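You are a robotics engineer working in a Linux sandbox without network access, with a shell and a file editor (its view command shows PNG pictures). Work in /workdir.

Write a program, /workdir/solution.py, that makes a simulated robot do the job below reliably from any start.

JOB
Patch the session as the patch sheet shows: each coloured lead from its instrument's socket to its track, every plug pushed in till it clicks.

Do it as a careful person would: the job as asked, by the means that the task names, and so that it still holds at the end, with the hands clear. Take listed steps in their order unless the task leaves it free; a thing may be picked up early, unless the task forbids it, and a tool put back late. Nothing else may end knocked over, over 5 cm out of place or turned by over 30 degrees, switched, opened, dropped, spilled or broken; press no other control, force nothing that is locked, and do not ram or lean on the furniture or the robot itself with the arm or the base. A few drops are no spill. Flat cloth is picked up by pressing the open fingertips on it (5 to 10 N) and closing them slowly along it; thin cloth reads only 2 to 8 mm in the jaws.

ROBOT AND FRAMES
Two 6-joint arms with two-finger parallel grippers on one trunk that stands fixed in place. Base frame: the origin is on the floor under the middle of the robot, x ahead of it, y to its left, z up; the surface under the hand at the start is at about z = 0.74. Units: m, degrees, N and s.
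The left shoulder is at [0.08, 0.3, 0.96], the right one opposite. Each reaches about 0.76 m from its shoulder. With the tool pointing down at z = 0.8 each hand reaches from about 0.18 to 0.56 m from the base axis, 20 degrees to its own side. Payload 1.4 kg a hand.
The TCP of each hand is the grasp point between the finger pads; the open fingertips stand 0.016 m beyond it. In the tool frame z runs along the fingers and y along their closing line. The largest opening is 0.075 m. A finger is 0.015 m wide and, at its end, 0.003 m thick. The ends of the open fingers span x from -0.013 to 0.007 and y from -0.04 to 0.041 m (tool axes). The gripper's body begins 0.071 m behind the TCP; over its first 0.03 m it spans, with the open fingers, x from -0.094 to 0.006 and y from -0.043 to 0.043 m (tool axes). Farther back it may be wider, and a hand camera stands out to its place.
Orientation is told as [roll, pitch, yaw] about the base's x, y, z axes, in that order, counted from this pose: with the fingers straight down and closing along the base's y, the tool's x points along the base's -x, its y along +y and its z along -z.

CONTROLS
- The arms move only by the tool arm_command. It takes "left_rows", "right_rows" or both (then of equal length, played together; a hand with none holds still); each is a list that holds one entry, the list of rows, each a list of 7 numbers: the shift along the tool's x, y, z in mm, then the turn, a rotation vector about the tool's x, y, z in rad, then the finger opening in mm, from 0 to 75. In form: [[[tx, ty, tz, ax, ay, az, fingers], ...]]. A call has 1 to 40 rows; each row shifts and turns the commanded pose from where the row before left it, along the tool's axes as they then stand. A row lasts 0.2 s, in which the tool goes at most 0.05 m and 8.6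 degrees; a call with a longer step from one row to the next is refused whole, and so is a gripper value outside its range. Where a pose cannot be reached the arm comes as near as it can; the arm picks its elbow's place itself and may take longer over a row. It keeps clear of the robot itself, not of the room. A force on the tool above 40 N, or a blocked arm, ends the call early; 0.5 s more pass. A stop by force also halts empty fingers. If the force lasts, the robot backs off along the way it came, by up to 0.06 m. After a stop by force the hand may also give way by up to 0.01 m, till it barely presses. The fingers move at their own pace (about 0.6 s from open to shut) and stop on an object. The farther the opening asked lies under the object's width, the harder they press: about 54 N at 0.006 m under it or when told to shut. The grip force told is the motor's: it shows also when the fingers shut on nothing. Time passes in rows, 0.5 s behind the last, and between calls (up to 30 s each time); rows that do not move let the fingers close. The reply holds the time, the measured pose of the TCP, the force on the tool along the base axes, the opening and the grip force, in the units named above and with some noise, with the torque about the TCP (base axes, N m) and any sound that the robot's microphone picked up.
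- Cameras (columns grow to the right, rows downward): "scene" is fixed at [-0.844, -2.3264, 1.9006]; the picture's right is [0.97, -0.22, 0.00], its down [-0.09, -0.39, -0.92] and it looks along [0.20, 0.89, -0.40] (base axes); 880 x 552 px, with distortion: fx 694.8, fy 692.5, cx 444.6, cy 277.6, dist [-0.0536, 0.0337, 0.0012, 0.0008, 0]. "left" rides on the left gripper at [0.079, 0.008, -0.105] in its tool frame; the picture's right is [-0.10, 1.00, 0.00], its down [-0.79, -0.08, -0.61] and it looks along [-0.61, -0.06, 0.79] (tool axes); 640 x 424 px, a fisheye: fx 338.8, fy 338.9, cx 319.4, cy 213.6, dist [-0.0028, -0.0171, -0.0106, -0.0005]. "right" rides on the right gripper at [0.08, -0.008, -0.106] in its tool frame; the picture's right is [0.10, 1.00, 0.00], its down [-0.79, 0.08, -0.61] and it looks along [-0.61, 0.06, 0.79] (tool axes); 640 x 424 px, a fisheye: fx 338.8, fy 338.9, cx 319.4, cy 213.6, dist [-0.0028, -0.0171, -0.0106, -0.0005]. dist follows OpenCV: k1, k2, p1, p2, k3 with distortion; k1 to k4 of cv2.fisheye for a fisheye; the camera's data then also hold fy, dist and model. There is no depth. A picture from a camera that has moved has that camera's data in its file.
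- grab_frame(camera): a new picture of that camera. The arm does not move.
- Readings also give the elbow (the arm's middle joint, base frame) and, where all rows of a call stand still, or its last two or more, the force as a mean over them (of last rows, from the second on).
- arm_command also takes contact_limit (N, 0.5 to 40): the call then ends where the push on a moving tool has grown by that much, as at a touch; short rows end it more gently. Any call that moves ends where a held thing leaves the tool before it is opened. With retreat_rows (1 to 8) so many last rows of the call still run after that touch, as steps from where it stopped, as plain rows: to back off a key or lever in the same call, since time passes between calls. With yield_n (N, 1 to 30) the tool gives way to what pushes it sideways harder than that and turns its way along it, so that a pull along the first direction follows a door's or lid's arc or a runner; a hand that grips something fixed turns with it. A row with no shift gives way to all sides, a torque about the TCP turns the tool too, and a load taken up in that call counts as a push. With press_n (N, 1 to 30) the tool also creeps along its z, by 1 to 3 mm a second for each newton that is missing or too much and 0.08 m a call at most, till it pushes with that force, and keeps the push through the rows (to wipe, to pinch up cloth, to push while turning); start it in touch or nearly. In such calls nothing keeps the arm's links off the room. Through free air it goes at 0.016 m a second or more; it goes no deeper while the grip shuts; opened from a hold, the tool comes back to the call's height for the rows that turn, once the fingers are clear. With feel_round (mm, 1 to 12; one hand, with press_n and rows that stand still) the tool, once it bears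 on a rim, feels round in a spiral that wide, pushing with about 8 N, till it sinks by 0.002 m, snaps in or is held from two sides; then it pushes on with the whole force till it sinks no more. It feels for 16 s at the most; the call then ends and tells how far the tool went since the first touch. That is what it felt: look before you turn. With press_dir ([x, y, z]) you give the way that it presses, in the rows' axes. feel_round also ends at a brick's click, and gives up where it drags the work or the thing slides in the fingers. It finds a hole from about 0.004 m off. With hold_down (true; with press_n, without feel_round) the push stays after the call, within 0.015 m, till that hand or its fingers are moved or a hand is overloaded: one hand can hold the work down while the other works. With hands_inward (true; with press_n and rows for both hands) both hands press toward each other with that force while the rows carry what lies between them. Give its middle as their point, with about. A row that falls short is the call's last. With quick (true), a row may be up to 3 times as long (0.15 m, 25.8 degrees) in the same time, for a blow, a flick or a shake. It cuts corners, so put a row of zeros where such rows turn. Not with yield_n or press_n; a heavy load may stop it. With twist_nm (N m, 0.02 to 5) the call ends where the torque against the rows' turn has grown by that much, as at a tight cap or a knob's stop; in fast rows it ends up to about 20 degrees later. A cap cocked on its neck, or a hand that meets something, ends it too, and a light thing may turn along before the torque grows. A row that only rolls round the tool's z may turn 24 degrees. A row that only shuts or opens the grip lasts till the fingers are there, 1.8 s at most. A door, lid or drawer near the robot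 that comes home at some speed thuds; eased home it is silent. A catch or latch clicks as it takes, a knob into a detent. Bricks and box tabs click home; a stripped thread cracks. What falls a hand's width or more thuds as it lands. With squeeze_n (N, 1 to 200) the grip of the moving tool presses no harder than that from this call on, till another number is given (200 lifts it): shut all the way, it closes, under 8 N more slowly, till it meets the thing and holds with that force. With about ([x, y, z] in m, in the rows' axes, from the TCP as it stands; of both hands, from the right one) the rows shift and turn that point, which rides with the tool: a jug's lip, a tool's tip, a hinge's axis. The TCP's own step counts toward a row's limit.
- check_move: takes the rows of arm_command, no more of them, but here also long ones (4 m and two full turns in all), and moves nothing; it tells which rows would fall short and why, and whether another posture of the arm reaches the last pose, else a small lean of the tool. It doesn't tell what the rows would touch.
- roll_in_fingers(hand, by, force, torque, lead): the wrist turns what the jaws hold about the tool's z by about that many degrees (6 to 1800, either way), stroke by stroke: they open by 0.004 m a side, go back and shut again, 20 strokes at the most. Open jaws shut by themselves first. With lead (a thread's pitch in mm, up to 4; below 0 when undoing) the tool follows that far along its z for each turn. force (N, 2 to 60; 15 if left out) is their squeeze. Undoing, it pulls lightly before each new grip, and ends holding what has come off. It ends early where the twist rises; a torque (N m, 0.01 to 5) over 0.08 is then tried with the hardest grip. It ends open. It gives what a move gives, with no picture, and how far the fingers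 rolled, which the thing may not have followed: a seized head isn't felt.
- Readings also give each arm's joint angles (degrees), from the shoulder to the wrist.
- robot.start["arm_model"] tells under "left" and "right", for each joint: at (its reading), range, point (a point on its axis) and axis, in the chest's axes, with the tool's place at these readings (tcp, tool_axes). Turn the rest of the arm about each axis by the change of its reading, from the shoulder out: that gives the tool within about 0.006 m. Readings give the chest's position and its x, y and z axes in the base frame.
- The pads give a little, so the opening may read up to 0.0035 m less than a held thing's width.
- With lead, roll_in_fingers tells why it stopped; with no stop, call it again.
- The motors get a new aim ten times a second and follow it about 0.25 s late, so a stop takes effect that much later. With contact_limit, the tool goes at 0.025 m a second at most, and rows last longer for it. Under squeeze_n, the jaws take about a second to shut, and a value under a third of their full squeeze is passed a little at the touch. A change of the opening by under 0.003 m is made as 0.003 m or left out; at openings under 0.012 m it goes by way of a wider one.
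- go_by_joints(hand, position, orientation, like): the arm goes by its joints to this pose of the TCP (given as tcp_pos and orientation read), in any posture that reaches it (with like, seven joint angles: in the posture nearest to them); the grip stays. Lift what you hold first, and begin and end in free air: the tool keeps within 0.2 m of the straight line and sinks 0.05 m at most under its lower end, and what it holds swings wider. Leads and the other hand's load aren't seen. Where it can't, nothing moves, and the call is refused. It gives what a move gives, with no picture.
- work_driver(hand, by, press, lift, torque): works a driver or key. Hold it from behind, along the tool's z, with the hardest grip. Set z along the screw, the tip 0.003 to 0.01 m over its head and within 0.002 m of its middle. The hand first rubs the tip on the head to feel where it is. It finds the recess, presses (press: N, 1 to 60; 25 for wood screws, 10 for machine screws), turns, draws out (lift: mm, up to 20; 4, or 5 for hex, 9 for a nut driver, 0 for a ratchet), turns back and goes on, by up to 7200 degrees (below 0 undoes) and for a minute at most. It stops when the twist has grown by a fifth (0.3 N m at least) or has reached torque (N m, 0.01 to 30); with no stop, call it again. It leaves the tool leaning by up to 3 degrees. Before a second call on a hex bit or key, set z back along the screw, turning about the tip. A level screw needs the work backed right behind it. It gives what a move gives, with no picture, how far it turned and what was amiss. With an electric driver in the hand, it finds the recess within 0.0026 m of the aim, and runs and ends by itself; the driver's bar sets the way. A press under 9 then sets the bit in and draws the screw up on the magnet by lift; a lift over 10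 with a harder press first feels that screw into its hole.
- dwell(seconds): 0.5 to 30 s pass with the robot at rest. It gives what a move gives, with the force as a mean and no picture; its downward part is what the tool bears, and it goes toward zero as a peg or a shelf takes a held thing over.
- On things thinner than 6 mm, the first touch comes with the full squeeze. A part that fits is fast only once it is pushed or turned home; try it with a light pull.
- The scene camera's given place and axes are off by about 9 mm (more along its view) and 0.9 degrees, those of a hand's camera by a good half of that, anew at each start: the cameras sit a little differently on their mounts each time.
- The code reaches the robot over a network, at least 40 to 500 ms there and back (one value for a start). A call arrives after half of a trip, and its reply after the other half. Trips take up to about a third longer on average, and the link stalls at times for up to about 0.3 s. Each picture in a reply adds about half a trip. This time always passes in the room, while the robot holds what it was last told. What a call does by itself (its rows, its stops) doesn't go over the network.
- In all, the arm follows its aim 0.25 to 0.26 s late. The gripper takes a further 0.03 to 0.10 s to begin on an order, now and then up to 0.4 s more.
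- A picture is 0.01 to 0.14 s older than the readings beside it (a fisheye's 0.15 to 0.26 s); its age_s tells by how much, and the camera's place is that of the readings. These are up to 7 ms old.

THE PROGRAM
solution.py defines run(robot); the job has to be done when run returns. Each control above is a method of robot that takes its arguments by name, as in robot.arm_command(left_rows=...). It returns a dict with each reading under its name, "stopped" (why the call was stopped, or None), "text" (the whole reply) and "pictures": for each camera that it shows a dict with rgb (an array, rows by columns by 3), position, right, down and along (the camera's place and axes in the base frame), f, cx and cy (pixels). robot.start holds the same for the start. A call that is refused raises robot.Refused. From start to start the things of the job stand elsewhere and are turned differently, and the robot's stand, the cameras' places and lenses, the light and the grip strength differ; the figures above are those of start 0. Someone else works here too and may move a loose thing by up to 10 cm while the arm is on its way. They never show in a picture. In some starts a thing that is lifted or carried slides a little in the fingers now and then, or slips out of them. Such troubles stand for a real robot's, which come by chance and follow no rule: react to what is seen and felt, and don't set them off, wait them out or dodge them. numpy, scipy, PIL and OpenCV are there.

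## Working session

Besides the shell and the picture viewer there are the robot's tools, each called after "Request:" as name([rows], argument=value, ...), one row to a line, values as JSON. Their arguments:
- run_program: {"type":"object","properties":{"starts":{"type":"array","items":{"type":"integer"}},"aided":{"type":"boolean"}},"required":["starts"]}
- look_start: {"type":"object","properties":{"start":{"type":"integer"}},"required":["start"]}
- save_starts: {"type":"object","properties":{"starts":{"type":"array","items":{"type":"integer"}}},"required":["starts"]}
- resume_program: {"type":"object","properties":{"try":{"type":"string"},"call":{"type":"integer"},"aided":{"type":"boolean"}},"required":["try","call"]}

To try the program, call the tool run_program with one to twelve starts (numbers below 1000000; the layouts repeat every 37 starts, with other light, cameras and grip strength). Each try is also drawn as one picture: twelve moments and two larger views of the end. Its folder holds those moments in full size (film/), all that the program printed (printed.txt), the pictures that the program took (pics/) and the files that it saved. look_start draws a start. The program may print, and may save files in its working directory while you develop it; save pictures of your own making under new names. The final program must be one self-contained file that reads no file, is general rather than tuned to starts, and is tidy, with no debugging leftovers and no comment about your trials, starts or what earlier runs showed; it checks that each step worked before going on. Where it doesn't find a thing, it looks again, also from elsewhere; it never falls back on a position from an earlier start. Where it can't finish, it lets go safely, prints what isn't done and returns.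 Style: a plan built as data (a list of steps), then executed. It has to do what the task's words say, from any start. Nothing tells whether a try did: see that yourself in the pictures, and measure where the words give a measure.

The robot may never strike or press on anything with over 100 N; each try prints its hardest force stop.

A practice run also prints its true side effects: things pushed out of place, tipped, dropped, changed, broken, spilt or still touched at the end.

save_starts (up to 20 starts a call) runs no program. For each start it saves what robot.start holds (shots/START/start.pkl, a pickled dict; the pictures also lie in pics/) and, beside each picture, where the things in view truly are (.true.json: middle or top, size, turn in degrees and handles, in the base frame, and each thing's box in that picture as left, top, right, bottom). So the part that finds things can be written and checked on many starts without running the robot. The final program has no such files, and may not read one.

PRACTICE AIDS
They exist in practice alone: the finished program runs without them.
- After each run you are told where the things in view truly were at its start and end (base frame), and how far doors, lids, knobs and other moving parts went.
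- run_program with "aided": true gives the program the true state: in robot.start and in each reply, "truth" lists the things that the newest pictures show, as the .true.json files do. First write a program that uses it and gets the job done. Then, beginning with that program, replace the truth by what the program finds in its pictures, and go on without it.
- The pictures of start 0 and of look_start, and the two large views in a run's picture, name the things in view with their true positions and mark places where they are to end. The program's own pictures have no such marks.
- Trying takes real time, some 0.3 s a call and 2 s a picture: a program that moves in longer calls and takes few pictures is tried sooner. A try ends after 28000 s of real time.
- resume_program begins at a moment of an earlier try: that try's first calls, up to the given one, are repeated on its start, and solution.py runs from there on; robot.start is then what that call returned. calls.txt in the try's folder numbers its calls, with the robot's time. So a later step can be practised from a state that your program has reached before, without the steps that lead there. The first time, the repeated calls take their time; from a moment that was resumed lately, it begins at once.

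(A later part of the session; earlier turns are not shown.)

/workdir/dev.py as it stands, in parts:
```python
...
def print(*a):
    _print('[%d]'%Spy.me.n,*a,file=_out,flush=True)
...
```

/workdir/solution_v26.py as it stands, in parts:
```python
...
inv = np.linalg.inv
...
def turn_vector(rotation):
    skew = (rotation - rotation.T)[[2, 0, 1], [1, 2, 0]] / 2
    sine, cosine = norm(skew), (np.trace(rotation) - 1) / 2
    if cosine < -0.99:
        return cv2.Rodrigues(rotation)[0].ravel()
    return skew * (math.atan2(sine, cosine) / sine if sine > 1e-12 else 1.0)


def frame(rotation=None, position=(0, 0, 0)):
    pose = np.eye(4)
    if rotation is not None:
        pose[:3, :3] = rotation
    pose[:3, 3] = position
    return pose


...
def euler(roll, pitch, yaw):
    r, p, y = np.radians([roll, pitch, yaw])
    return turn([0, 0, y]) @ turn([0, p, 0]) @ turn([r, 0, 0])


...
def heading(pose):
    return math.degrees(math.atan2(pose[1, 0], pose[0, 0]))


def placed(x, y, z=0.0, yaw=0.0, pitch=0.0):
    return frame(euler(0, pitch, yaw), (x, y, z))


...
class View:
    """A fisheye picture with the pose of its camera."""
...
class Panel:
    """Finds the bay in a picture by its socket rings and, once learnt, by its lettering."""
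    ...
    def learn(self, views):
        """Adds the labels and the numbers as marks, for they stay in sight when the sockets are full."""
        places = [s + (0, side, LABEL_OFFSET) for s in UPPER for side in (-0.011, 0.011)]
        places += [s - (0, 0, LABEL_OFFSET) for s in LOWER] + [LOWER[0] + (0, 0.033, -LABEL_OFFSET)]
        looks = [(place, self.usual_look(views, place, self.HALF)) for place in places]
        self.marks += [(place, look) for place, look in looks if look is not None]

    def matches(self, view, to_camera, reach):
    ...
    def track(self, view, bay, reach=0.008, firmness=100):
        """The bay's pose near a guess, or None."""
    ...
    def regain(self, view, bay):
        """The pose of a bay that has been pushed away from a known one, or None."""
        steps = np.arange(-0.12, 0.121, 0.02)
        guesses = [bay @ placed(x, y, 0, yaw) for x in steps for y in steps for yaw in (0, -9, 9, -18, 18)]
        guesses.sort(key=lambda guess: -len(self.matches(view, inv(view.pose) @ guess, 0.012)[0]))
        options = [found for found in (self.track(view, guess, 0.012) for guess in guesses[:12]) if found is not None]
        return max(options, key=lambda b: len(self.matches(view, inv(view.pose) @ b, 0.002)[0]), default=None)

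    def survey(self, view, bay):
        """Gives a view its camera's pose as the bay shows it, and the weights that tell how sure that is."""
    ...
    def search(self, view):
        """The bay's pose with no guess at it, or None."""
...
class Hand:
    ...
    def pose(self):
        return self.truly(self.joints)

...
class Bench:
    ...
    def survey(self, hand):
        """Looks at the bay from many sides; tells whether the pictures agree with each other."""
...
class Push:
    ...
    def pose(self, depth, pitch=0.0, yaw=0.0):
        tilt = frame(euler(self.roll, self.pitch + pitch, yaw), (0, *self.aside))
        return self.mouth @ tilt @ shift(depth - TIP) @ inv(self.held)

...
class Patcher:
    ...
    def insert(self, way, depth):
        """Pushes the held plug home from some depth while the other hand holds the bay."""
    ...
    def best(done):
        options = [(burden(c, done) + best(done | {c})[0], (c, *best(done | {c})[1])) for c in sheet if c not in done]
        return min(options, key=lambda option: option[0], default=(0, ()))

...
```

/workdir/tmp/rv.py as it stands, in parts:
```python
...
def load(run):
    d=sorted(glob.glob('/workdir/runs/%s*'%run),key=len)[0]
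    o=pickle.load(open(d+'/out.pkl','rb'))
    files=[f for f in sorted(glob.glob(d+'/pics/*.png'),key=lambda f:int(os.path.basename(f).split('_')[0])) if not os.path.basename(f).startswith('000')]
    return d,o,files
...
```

View /workdir/runs/028_start35767/film.png

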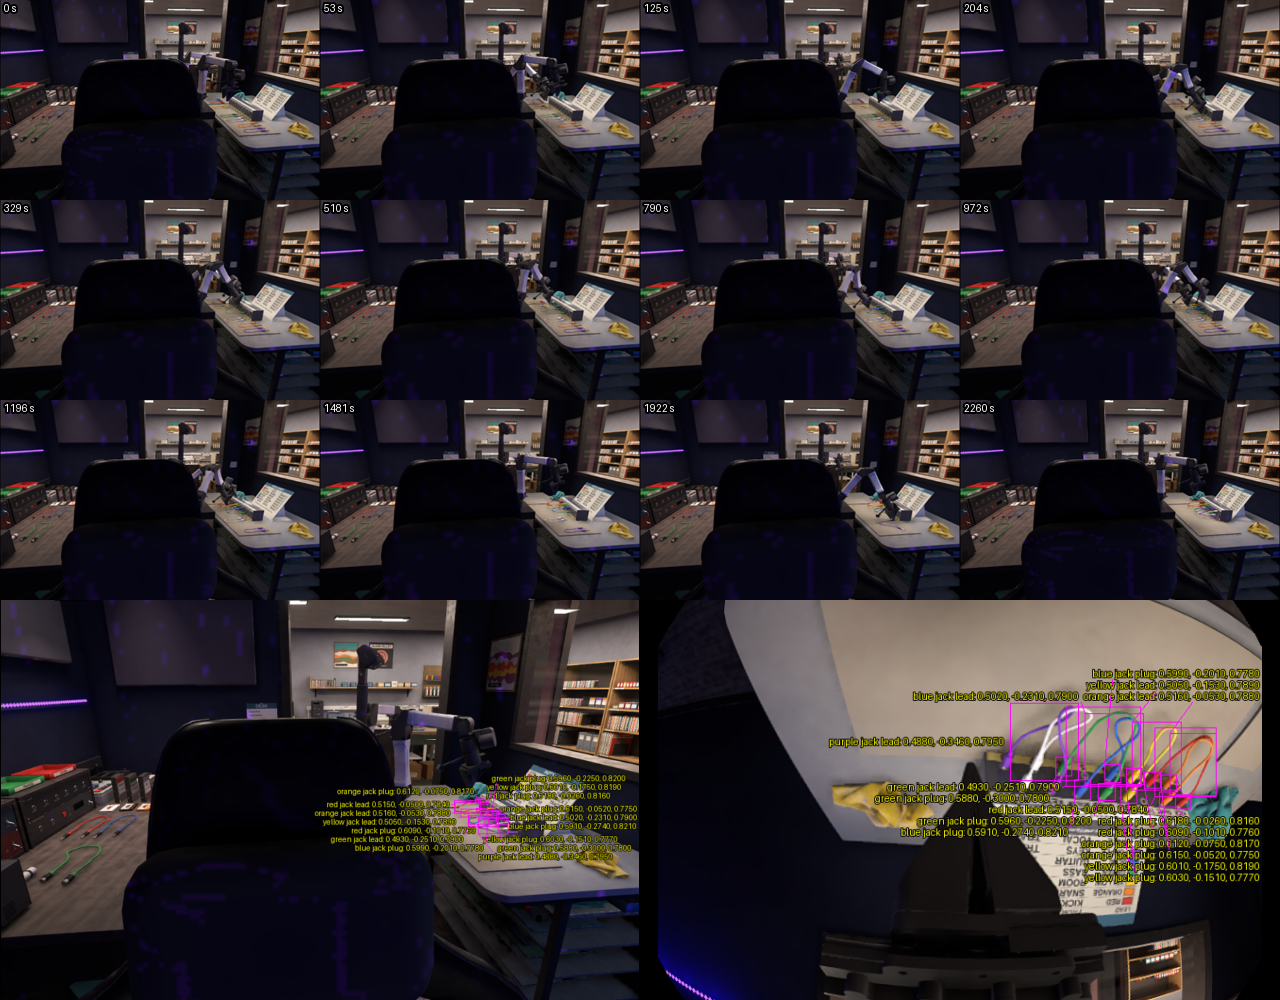

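```bash
cd /workdir/runs/028_start35767; awk '$2>1180 && $2<1520' calls.txt | awk '{printf "%s:%s:%s ", $1,$2,substr($4,1,4)} END{print ""}'; ls pics | head -8; ls pics | grep png | tr '\n' ' '; cat pics/$(ls pics | grep json | sed -n 70p)
```

```text
438:1182.7:arm_ 439:1184.3:arm_ 440:1186.5:arm_ 441:1189.1:arm_ 442:1189.3:grab 443:1192.7:arm_ 444:1195.9:arm_ 445:1199.1:arm_ 446:1201.5:arm_ 447:1205.5:arm_ 448:1207.5:arm_ 449:1210.7:arm_ 450:1213.9:arm_ 451:1217.1:arm_ 452:1219.5:arm_ 453:1221.8:arm_ 454:1224.2:arm_ 455:1228.3:arm_ 456:1232.3:arm_ 457:1236.3:arm_ 458:1238.7:arm_ 459:1242.7:arm_ 460:1246.7:arm_ 461:1247.0:grab 462:1249.3:arm_ 463:1251.4:arm_ 464:1253.0:arm_ 465:1255.0:arm_ 466:1259.8:arm_ 467:1262.9:arm_ 468:1268.4:arm_ 469:1272.4:arm_ 470:1272.7:grab 471:1297.1:arm_ 472:1297.4:grab 473:1304.5:arm_ 474:1311.9:arm_ 475:1312.2:grab 476:1314.7:arm_ 477:1317.9:arm_ 478:1321.1:arm_ 479:1323.2:arm_ 480:1324.6:arm_ 481:1324.9:grab 482:1325.6:chec 483:1330.6:arm_ 484:1332.2:arm_ 485:1334.4:arm_ 486:1336.7:arm_ 487:1337.2:grab 488:1341.5:arm_ 489:1345.5:arm_ 490:1349.5:arm_ 491:1353.5:arm_ 492:1357.5:arm_ 493:1361.5:arm_ 494:1363.9:arm_ 495:1365.3:arm_ 496:1366.8:arm_ 497:1369.0:arm_ 498:1373.4:arm_ 499:1375.4:arm_ 500:1376.9:arm_ 501:1380.5:arm_ 502:1380.8:grab 503:1387.3:arm_ 504:1387.6:grab 505:1391.5:arm_ 506:1394.0:arm_ 507:1396.6:arm_ 508:1399.2:arm_ 509:1401.7:arm_ 510:1404.5:arm_ 511:1406.0:arm_ 512:1412.2:arm_ 513:1412.5:grab 514:1412.9:grab 515:1413.5:chec 516:1418.1:arm_ 517:1419.6:arm_ 518:1421.8:arm_ 519:1424.4:arm_ 520:1424.6:grab 521:1428.2:arm_ 522:1431.4:arm_ 523:1433.7:arm_ 524:1436.1:arm_ 525:1440.3:arm_ 526:1444.3:arm_ 527:1448.3:arm_ 528:1452.3:arm_ 529:1456.6:arm_ 530:1460.8:arm_ 531:1463.1:arm_ 532:1464.6:arm_ 533:1466.4:arm_ 534:1468.6:arm_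 535:1472.6:arm_ 536:1474.6:arm_ 537:1480.8:arm_ 538:1483.8:arm_ 539:1484.0:grab 540:1489.9:arm_ 541:1490.4:grab 542:1494.6:arm_ 543:1497.2:arm_ 544:1499.7:arm_ 545:1502.3:arm_ 546:1504.9:arm_ 547:1507.6:arm_ 548:1509.0:arm_ 549:1511.9:arm_ 550:1512.2:grab 551:1512.7:grab 552:1514.3:chec 
000_left.json
000_left.png
000_right.json
000_right.png
000_scene.json
000_scene.png
004_right.json
004_right.png
000_left.png 000_right.png 000_scene.png 004_right.png 006_right.png 009_right.png 011_right.png 014_right.png 016_right.png 019_right.png 021_right.png 024_right.png 026_right.png 031_left.png 033_left.png 036_left.png 038_left.png 041_left.png 043_left.png 046_left.png 049_left.png 053_right.png 056_right.png 058_right.png 061_right.png 065_left.png 068_left.png 072_right.png 075_right.png 077_right.png 080_right.png 082_right.png 094_right.png 095_right.png 102_right.png 129_right.png 131_right.png 142_right.png 143_right.png 149_right.png 175_left.png 177_left.png 190_left.png 191_left.png 198_left.png 220_right.png 222_right.png 244_right.png 246_right.png 252_right.png 283_right.png 285_right.png 295_right.png 296_right.png 302_right.png 328_right.png 331_right.png 340_right.png 353_right.png 355_right.png 365_right.png 366_right.png 372_right.png 400_left.png 402_left.png 411_left.png 412_left.png 419_left.png 439_left.png 441_left.png 450_left.png 451_left.png 457_left.png 477_right.png 479_right.png 492_right.png 493_right.png 499_right.png 519_right.png 529_right.png 531_right.png 534_left.png 540_left.png 547_left.png 562_left.png 564_left.png 574_left.png 575_left.png 581_left.png 601_right.png 603_right.png 612_right.png 613_right.png 619_right.png 641_right.png 643_right.png 645_right.png 650_right.png 656_right.png 670_right.png 672_right.png 691_right.png 694_right.png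 703_right.png 704_right.png 710_right.png 722_right.png 737_right.png 739_right.png 748_right.png 749_right.png 761_right.png 763_right.png 765_right.png 767_right.png 769_right.png 779_right.png 780_right.png 786_right.png 799_right.png 815_right.png 817_right.png 827_right.png 828_right.png 840_right.png 842_right.png 844_right.png 846_right.png 848_right.png 858_right.png 859_right.png 865_right.png 880_right.png 895_right.png 898_right.png 900_right.png {"position": [0.3462, -0.0212, 0.8324], "right": [-0.704, 0.7007, 0.1156], "down": [0.2525, 0.0949, 0.9629], "along": [0.6637, 0.7072, -0.2437], "f": 338.8, "cx": 319.4, "cy": 213.6, "fy": 338.9, "dist": [-0.0028, -0.0171, -0.0106, -0.0005], "model": "fisheye", "age_s": 0.188}
```

```bash
cd /workdir; cat > tmp/mont.py <<'EOF'
import sys,cv2,numpy as np,json,glob
run=sys.argv[1]; ims=[]
for n in sys.argv[2].split(','):
    f=glob.glob(f'/workdir/runs/{run}/pics/{int(n):03d}_*.png')[0]
    im=cv2.imread(f); j=json.load(open(f[:-3]+'json'))
    cv2.putText(im,f.split('/')[-1]+' '+str(j['position']),(5,18),0,0.55,(0,255,255),1); ims.append(im)
cols=int(sys.argv[3]) if len(sys.argv)>3 else 3
while len(ims)%cols: ims.append(0*ims[0])
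cv2.imwrite('/workdir/tmp/o.png',np.vstack([np.hstack(ims[k:k+cols]) for k in range(0,len(ims),cols)]))
EOF
python3 tmp/mont.py 028_start35767 477,479,492,493,499,519,529,531,534; grep -c . runs/028_start35767/calls.txt; grep grab runs/028_start35767/calls.txt | awk '{printf "%d:%s:%s ", NR,$1,$2}' | cut -c600-1500; ls runs/028_start35767/pics | grep png | tail -n +4 | awk '{printf "%d:%s ", NR,$1}' | cut -c1050-1500
```

```text
831
56:668.0 53:280:745.0 54:282:750.3 55:291:773.6 56:303:803.2 57:305:809.5 58:314:831.8 59:315:832.3 60:321:845.1 61:347:931.1 62:349:936.6 63:358:960.0 64:359:960.5 65:365:972.4 66:384:1026.9 67:386:1033.0 68:395:1055.8 69:396:1056.3 70:402:1067.7 71:421:1125.2 72:423:1131.0 73:435:1176.5 74:436:1176.9 75:442:1189.3 76:461:1247.0 77:470:1272.7 78:472:1297.4 79:475:1312.2 80:481:1324.9 81:487:1337.2 82:502:1380.8 83:504:1387.6 84:513:1412.5 85:514:1412.9 86:520:1424.6 87:539:1484.0 88:541:1490.4 89:550:1512.2 90:551:1512.7 91:557:1526.9 92:578:1595.9 93:580:1600.2 94:582:1606.1 95:587:1615.7 96:593:1630.1 97:606:1668.0 98:608:1674.2 99:627:1724.9 100:629:1731.0 101:638:1753.0 102:639:1753.5 103:645:1768.0 104:657:1800.9 105:671:1842.6 106:673:1848.2 107:682:1871.0 108:683:1871.5 109:695:1903.0 110:697:1907.2 111:699:1909.5 112:701:1912.4 113:703:1918.1 114:712:1939.8 115:713:1940.2 116:719
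2_left.png 65:419_left.png 66:439_left.png 67:441_left.png 68:450_left.png 69:451_left.png 70:457_left.png 71:477_right.png 72:479_right.png 73:492_right.png 74:493_right.png 75:499_right.png 76:519_right.png 77:529_right.png 78:531_right.png 79:534_left.png 80:540_left.png 81:547_left.png 82:562_left.png 83:564_left.png 84:574_left.png 85:575_left.png 86:581_left.png 87:601_right.png 88:603_right.png 89:612_right.png 90:613_right.png 91:619_right
```

View /workdir/tmp/o.png

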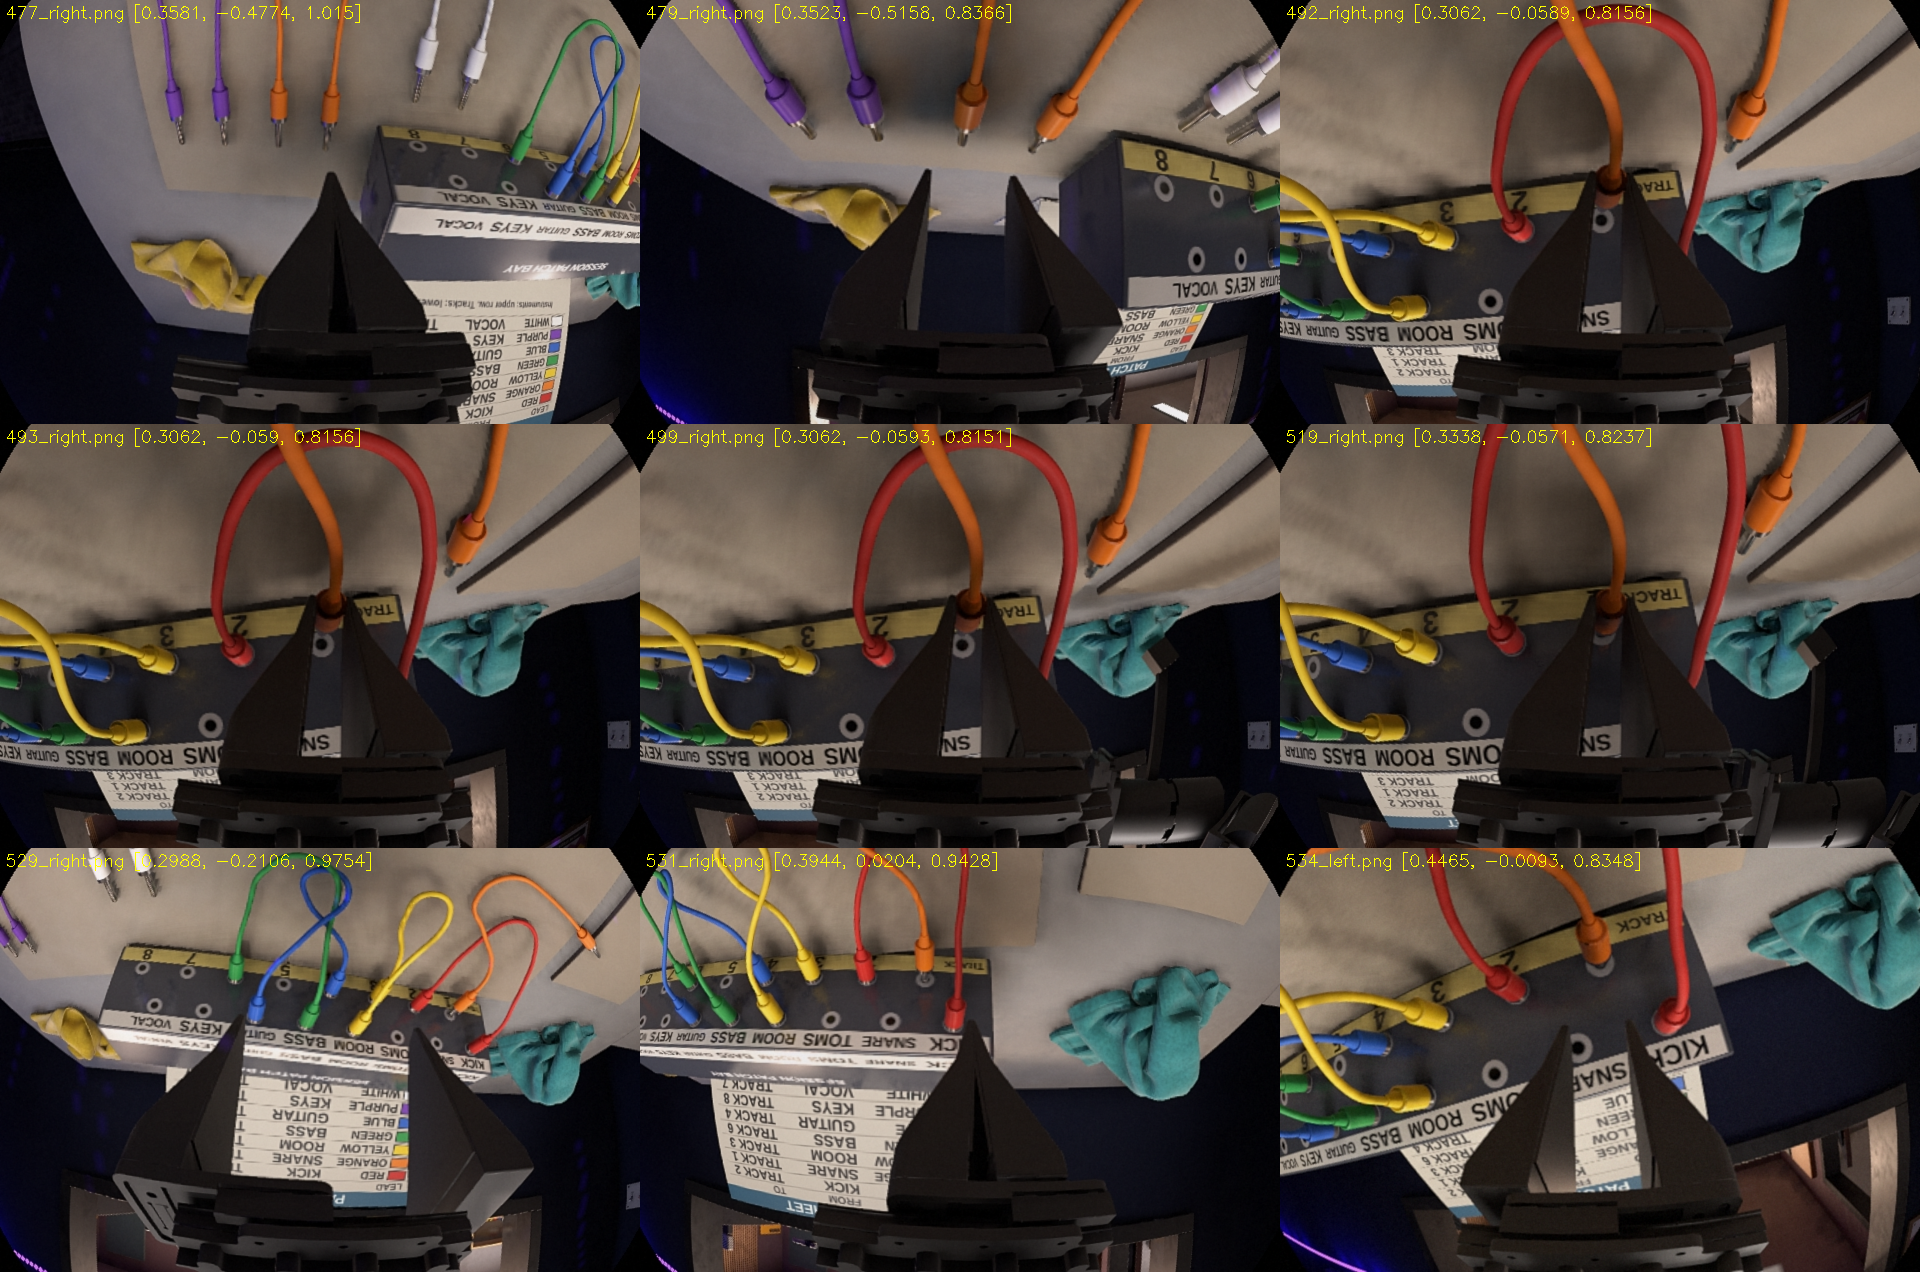

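```bash
cd /workdir; cat > tmp/baytrace.py <<'EOF'
import sys,cv2,numpy as np,json,glob
sys.path.insert(0,'/workdir')
from solution_v26 import *
run=sys.argv[1]; lo,hi=int(sys.argv[2]),int(sys.argv[3])
def load(f):
    j=json.load(open(f[:-3]+'json')); j['rgb']=cv2.imread(f)[...,::-1]; return View(j)
fs=sorted(glob.glob(f'/workdir/runs/{run}/pics/*.png'))[3:]
P=Panel(); vs=[]
for f in fs[:10]:
    v=load(f); b=P.search(v)
    if b is not None: P.survey(v,b); vs.append(v); bay=b
P.learn(vs); bay0=placed(*bay[:3,3],heading(bay)); print('start',bay0[:3,3]*1000,heading(bay0))
last=bay0
for f in fs:
    n=int(f.split('/')[-1][:3])
    if not lo<=n<=hi: continue
    v=load(f); b=P.track(v,last,0.014,1)
    if b is None: b=P.regain(v,last)
    if b is not None:
        last=placed(*b[:2,3],bay0[2,3],heading(b)); print(f.split('/')[-1],(b[:3,3]*1000).round(),np.degrees(turn_vector(b[:3,:3])).round(1),'cam',(v.pose[:3,3]*1000).round(),flush=True)
    else: print(f.split('/')[-1],None)
EOF
timeout 550 python3 tmp/baytrace.py 028_start35767 450 660
```

```text
start [ 491.55271532 -215.53113503  721.08532624] 0.46868404873165576
450_left.png [ 508. -204.  732.] [ 1.9  0.6 -1. ] cam [311.  -4. 862.]
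451_left.png [ 503. -203.  732.] [ 2.   3.1 -0.8] cam [311.  -4. 862.]
457_left.png [ 503. -203.  732.] [ 2.   3.2 -0.8] cam [311.  -4. 862.]
477_right.png None
479_right.png [ 503. -206.  713.] [-4.1  5.  -0.3] cam [ 352. -516.  837.]
492_right.png None
493_right.png None
499_right.png None
519_right.png None
529_right.png [ 587. -221.  736.] [ -6.9   1.5 -10.3] cam [ 299. -211.  975.]
531_right.png None
534_left.png [ 589. -197.  731.] [  0.5   3.1 -11.2] cam [446.  -9. 835.]
540_left.png [ 591. -199.  731.] [  0.3   3.2 -11.2] cam [454.  -1. 790.]
547_left.png [ 591. -200.  731.] [  0.3   3.  -11.2] cam [454.  -0. 789.]
562_left.png None
564_left.png None
574_left.png [ 585. -199.  732.] [ -0.1   3.5 -11.6] cam [426.  -6. 868.]
575_left.png [ 585. -199.  732.] [ -0.1   3.5 -11.6] cam [426.  -6. 868.]
581_left.png [ 585. -200.  732.] [ -0.1   3.5 -11.6] cam [426.  -6. 868.]
601_right.png [ 577. -206.  710.] [-5.6  0.2 -6.3] cam [ 299. -350. 1008.]
603_right.png [ 587. -208.  711.] [ -6.2   4.  -11.2] cam [ 294. -359.  832.]
612_right.png [ 589. -206.  720.] [ -6.5   3.5 -11.2] cam [ 366. -306.  821.]
613_right.png [ 589. -206.  720.] [ -6.5   3.5 -11.2] cam [ 366. -306.  821.]
619_right.png [ 589. -206.  720.] [ -6.5   3.6 -11.2] cam [ 366. -306.  821.]
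641_right.png None
643_right.png [ 592. -221.  729.] [-6.5  0.4 -3.6] cam [ 437. -302. 1011.]
645_right.png [ 604. -216.  721.] [-5.9  3.4 -8.1] cam [ 424. -332.  830.]
650_right.png None
656_right.png None
```

```bash
cd /workdir; python3 - <<'EOF'
import cv2,numpy as np
ims=[cv2.imread('/workdir/runs/028_start35767/film/'+n) for n in ('07_972s.png','08_1196s.png','09_1481s.png','11_2260s.png')]
print(ims[0].shape)
h,w=ims[0].shape[:2]
cut=[cv2.resize(i[int(h*0.25):int(h*0.72),int(w*0.58):w],None,fx=2.4,fy=2.4,interpolation=cv2.INTER_CUBIC) for i in ims]
cv2.imwrite('/workdir/tmp/o2.png',np.vstack([np.hstack(cut[:2]),np.hstack(cut[2:])]))
EOF
```

```text
(400, 640, 3)
```

View /workdir/tmp/o2.png

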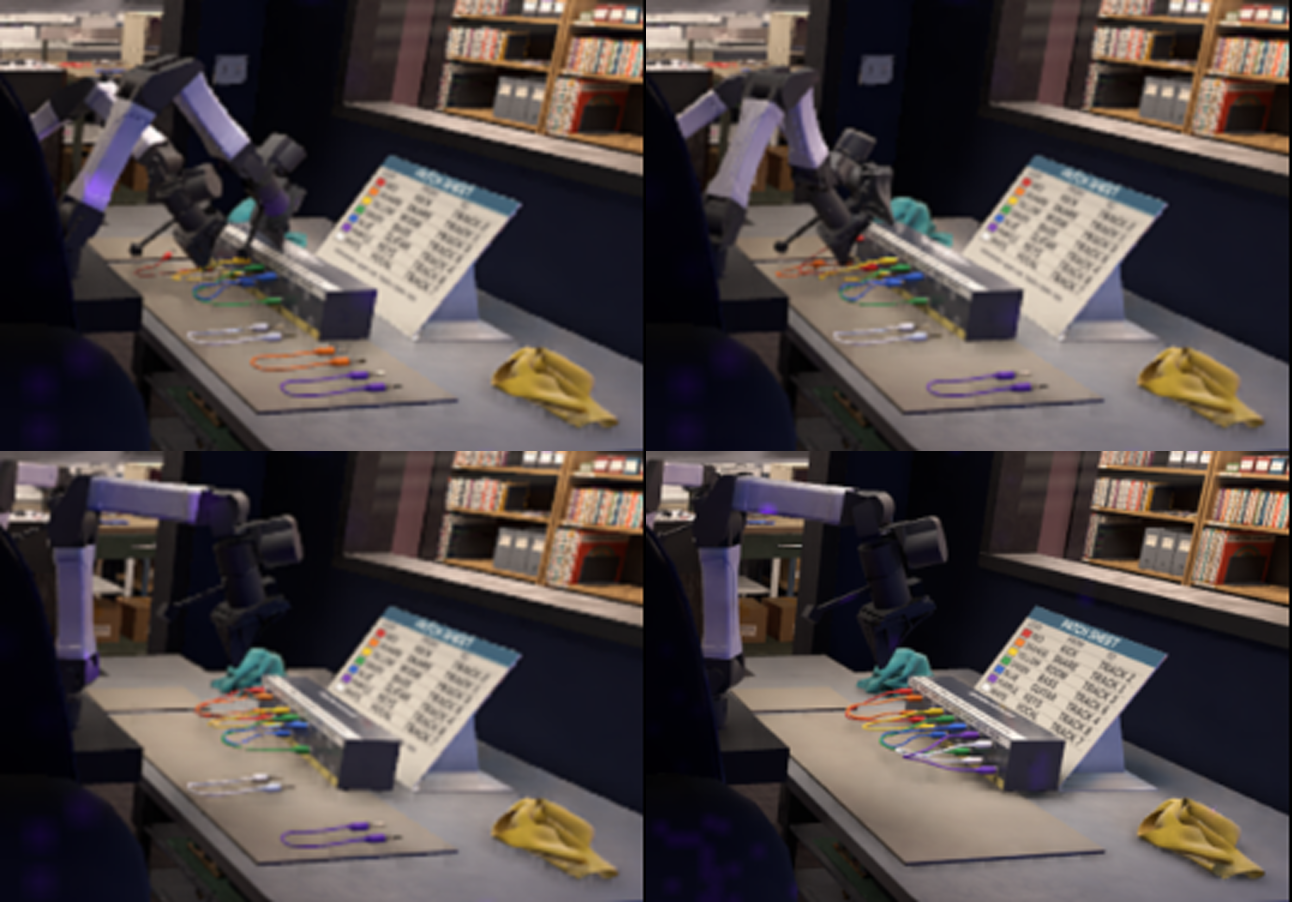

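```bash
cd /workdir; cat > tmp/b2.py <<'EOF'
import sys,cv2,numpy as np,json,glob
sys.path.insert(0,'/workdir')
from solution_v26 import *
run='028_start35767'
def load(f):
    j=json.load(open(f[:-3]+'json')); j['rgb']=cv2.imread(f)[...,::-1]; return View(j)
fs=sorted(glob.glob(f'/workdir/runs/{run}/pics/*.png'))[3:]
P=Panel(); vs=[]
for f in fs[:10]:
    v=load(f); b=P.search(v)
    if b is not None: P.survey(v,b); vs.append(v)
P.learn(vs)
for n in (493,499,519):
    v=load(f'/workdir/runs/{run}/pics/{n}_right.png'); best=[]
    for x in np.arange(0.48,0.56,0.01):
      for y in (-0.23,-0.215,-0.2):
        for z in (0.71,0.722,0.735):
            g=frame(euler(-6,3.5,0),(x,y,z)); b=P.track(v,g,0.012,1)
            if b is not None: best.append((len(P.matches(v,inv(v.pose)@b,0.002)[0]),b))
    if best:
        k,b=max(best,key=lambda t:t[0]); print(n,k,(b[:3,3]*1000).round(1),np.degrees(turn_vector(b[:3,:3])).round(1))
    else: print(n,None)
EOF
python3 tmp/b2.py
cat > solution.py <<'EOF'
def run(robot):
    for k, v in robot.start.items():
        if k.startswith(("left_", "right_", "time", "stopped")):
            print(k, v)
    for camera in ("scene", "left", "right"):
        robot.grab_frame(camera=camera)
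EOF
```

```text
493 None
499 None
519 None
```

Request:
resume_program(try="028_start35767", call=464, aided=false)

```text
start 35767: the program ran to its end; ended at 1254 s after 3 calls; force stops 0; side effects: pb orange b is still touched; picture: runs/029_start35767/film.png
truly, at the start (base frame, m): red jack lead middle [0.385, 0.122, 0.751]; red jack plug middle [0.487, 0.141, 0.755], turned -92.0 degrees; red jack plug middle [0.486, 0.097, 0.755], turned -92.0 degrees; orange jack lead middle [0.398, -0.496, 0.751]; orange jack plug middle [0.5, -0.473, 0.755], turned -90.0 degrees; orange jack plug middle [0.5, -0.517, 0.755], turned -90.0 degrees; yellow jack lead middle [0.338, -0.041, 0.751]; yellow jack plug middle [0.44, -0.018, 0.755], turned -90.0 degrees; yellow jack plug middle [0.44, -0.062, 0.755], turned -90.0 degrees; green jack lead middle [0.338, -0.28, 0.751]; green jack plug middle [0.44, -0.258, 0.755], turned -90.0 degrees; green jack plug middle [0.44, -0.302, 0.755], turned -90.0 degrees; blue jack lead middle [0.388, 0.215, 0.751]; blue jack plug middle [0.491, 0.233, 0.755], turned -92.0 degrees; blue jack plug middle [0.489, 0.189, 0.755], turned -92.0 degrees; purple jack lead middle [0.398, -0.591, 0.751]
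truly, at the end (base frame, m): red jack lead middle [0.396, -0.059, 0.785]; red jack plug middle [0.493, -0.025, 0.824], turned -89.0 degrees; red jack plug middle [0.494, -0.1, 0.782], turned -89.0 degrees; orange jack lead middle [0.361, -0.039, 0.763]; orange jack plug middle [0.436, 0.022, 0.755], turned -79.0 degrees; orange jack plug middle [0.477, -0.05, 0.783], turned -91.0 degrees; yellow jack lead middle [0.397, -0.165, 0.794]; yellow jack plug middle [0.495, -0.175, 0.824], turned -90.0 degrees; yellow jack plug middle [0.494, -0.15, 0.782], turned -89.0 degrees; green jack lead middle [0.397, -0.265, 0.792]; green jack plug middle [0.496, -0.225, 0.824], turned -89.0 degrees; green jack plug middle [0.498, -0.3, 0.782], turned -89.0 degrees; blue jack lead middle [0.403, -0.244, 0.793]; blue jack plug middle [0.497, -0.275, 0.824], turned -90.0 degrees; blue jack plug middle [0.496, -0.2, 0.782], turned -89.0 degrees; purple jack lead middle [0.4, -0.591, 0.751]
stopped None
time_s 1253.0
left_tcp_pos [0.5693, -0.017, 0.8545]
left_orientation [-5.4, -74.3, -68.9]
left_wrist_force [2.1, -0.4, -1.7]
left_torque [-0.05, 0.01, -0.02]
left_grip_width 0.0
left_gripper_force 38.3
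left_joint angles [20.3, 52.6, 0.0, 86.6, -23.6, 38.6, -19.0]
left_elbow [0.2759, 0.22, 1.1199]
right_tcp_pos [0.4527, -0.0464, 0.7959]
right_orientation [10.4, -42.8, -9.1]
right_wrist_force [9.2, 1.5, -9.9]
right_torque [0.0, -0.08, 0.15]
right_grip_width 0.013
right_gripper_force 49.9
right_joint angles [37.3, 33.1, 0.0, 115.5, -8.0, 111.1, 34.7]
right_elbow [0.191, -0.1999, 1.1811]
```

```bash
cd /workdir; cat solution.py; ls runs/029_start35767/pics; sed -n 459,471p runs/028_start35767/calls.txt
```

```text
def run(robot):
    for k, v in robot.start.items():
        if k.startswith(("left_", "right_", "time", "stopped")):
            print(k, v)
    for camera in ("scene", "left", "right"):
        robot.grab_frame(camera=camera)
524_scene.json
524_scene.png
525_left.json
525_left.png
526_right.json
526_right.png
459 1242.7 s arm_command
460 1246.7 s arm_command
461 1247.0 s grab_frame
462 1249.3 s arm_command
463 1251.4 s arm_command
464 1253.0 s arm_command
465 1255.0 s arm_command
466 1259.8 s arm_command
467 1262.9 s arm_command
468 1268.4 s arm_command
469 1272.4 s arm_command
470 1272.7 s grab_frame
471 1297.1 s arm_command
```

Request:
resume_program(try="028_start35767", call=466, aided=false)

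```text
start 35767: the program ran to its end; ended at 1261 s after 3 calls; force stops 0; side effects: pb orange b is still touched; picture: runs/030_start35767/film.png
truly, at the start (base frame, m): red jack lead middle [0.385, 0.122, 0.751]; red jack plug middle [0.487, 0.141, 0.755], turned -92.0 degrees; red jack plug middle [0.486, 0.097, 0.755], turned -92.0 degrees; orange jack lead middle [0.398, -0.496, 0.751]; orange jack plug middle [0.5, -0.473, 0.755], turned -90.0 degrees; orange jack plug middle [0.5, -0.517, 0.755], turned -90.0 degrees; yellow jack lead middle [0.338, -0.041, 0.751]; yellow jack plug middle [0.44, -0.018, 0.755], turned -90.0 degrees; yellow jack plug middle [0.44, -0.062, 0.755], turned -90.0 degrees; green jack lead middle [0.338, -0.28, 0.751]; green jack plug middle [0.44, -0.258, 0.755], turned -90.0 degrees; green jack plug middle [0.44, -0.302, 0.755], turned -90.0 degrees; blue jack lead middle [0.388, 0.215, 0.751]; blue jack plug middle [0.491, 0.233, 0.755], turned -92.0 degrees; blue jack plug middle [0.489, 0.189, 0.755], turned -92.0 degrees; purple jack lead middle [0.398, -0.591, 0.751]
truly, at the end (base frame, m): red jack lead middle [0.396, -0.059, 0.785]; red jack plug middle [0.493, -0.025, 0.824], turned -89.0 degrees; red jack plug middle [0.494, -0.1, 0.782], turned -89.0 degrees; orange jack lead middle [0.361, -0.039, 0.763]; orange jack plug middle [0.436, 0.022, 0.755], turned -79.0 degrees; orange jack plug middle [0.477, -0.05, 0.783], turned -91.0 degrees; yellow jack lead middle [0.397, -0.165, 0.794]; yellow jack plug middle [0.495, -0.175, 0.824], turned -90.0 degrees; yellow jack plug middle [0.494, -0.15, 0.782], turned -89.0 degrees; green jack lead middle [0.397, -0.265, 0.792]; green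 jack plug middle [0.496, -0.225, 0.824], turned -89.0 degrees; green jack plug middle [0.497, -0.3, 0.782], turned -89.0 degrees; blue jack lead middle [0.403, -0.244, 0.793]; blue jack plug middle [0.497, -0.275, 0.824], turned -90.0 degrees; blue jack plug middle [0.496, -0.2, 0.782], turned -89.0 degrees; purple jack lead middle [0.4, -0.591, 0.751]
stopped None
time_s 1259.8
left_tcp_pos [0.2895, 0.4503, 1.0182]
left_orientation [-3.0, -18.2, 0.1]
left_wrist_force [0.5, -0.1, -0.8]
left_mean force [-0.52, 0.2, -0.33]
left_torque [-0.02, -0.03, 0.01]
left_grip_width 0.0
left_gripper_force 38.2
left_joint angles [-35.9, -3.3, 0.0, 98.3, 71.8, 77.0, -34.8]
left_elbow [0.064, 0.303, 1.2239]
right_tcp_pos [0.449, -0.0478, 0.7955]
right_orientation [9.5, -42.2, -8.4]
right_wrist_force [7.6, 0.3, -7.8]
right_mean force [8.52, 0.69, -8.24]
right_torque [-0.01, -0.03, 0.07]
right_grip_width 0.013
right_gripper_force 49.2
right_joint angles [37.5, 32.8, 0.0, 115.6, -6.9, 111.1, 34.7]
right_elbow [0.1888, -0.2011, 1.1819]
```

Request:
resume_program(try="028_start35767", call=467, aided=false)

```text
start 35767: the program ran to its end; ended at 1264 s after 3 calls; force stops 0; side effects: none; picture: runs/031_start35767/film.png
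truly, at the start (base frame, m): red jack lead middle [0.385, 0.122, 0.751]; red jack plug middle [0.487, 0.141, 0.755], turned -92.0 degrees; red jack plug middle [0.486, 0.097, 0.755], turned -92.0 degrees; orange jack lead middle [0.398, -0.496, 0.751]; orange jack plug middle [0.5, -0.473, 0.755], turned -90.0 degrees; orange jack plug middle [0.5, -0.517, 0.755], turned -90.0 degrees; yellow jack lead middle [0.338, -0.041, 0.751]; yellow jack plug middle [0.44, -0.018, 0.755], turned -90.0 degrees; yellow jack plug middle [0.44, -0.062, 0.755], turned -90.0 degrees; green jack lead middle [0.338, -0.28, 0.751]; green jack plug middle [0.44, -0.258, 0.755], turned -90.0 degrees; green jack plug middle [0.44, -0.302, 0.755], turned -90.0 degrees; blue jack lead middle [0.388, 0.215, 0.751]; blue jack plug middle [0.491, 0.233, 0.755], turned -92.0 degrees; blue jack plug middle [0.489, 0.189, 0.755], turned -92.0 degrees; purple jack lead middle [0.398, -0.591, 0.751]
truly, at the end (base frame, m): red jack lead middle [0.516, -0.034, 0.777]; red jack plug middle [0.617, -0.02, 0.817], turned -101.0 degrees; red jack plug middle [0.603, -0.094, 0.776], turned -101.0 degrees; orange jack lead middle [0.467, -0.038, 0.759]; orange jack plug middle [0.464, 0.074, 0.752], turned -23.0 degrees; orange jack plug middle [0.598, -0.042, 0.775], turned -100.0 degrees; yellow jack lead middle [0.495, -0.137, 0.789]; yellow jack plug middle [0.589, -0.167, 0.819], turned -102.0 degrees; yellow jack plug middle [0.592, -0.143, 0.777], turned -101.0 degrees; green jack lead middle [0.474, -0.234, 0.789]; green jack plug middle [0.579, -0.216, 0.82], turned -101.0 degrees; green jack plug middle [0.565, -0.29, 0.78], turned -101.0 degrees; blue jack lead middle [0.485, -0.215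, 0.79]; blue jack plug middle [0.57, -0.265, 0.821], turned -101.0 degrees; blue jack plug middle [0.584, -0.192, 0.778], turned -101.0 degrees; purple jack lead middle [0.4, -0.591, 0.751]
stopped stopped in row 12 (right hand): the held thing left the tool; the commanded pose is now the measured one
time_s 1262.9
left_tcp_pos [0.2896, 0.4503, 1.0183]
left_orientation [-3.0, -18.2, 0.1]
left_wrist_force [0.6, 0.0, -0.7]
left_torque [-0.03, 0.01, 0.0]
left_grip_width 0.0
left_gripper_force 38.3
left_joint angles [-35.9, -3.3, 0.0, 98.3, 71.8, 77.0, -34.8]
left_elbow [0.0639, 0.303, 1.2239]
right_tcp_pos [0.4312, -0.0857, 0.8315]
right_orientation [-6.6, -40.9, 2.4]
right_wrist_force [0.9, 1.6, -0.4]
right_torque [-0.03, -0.04, 0.0]
right_grip_width 0.0
right_gripper_force 2.9
right_joint angles [37.9, 25.3, 0.0, 115.0, 7.9, 118.1, 29.8]
right_elbow [0.165, -0.2179, 1.1991]
stopped in row 12 (right hand) the held thing left the tool; the commanded pose is now the measured one
```

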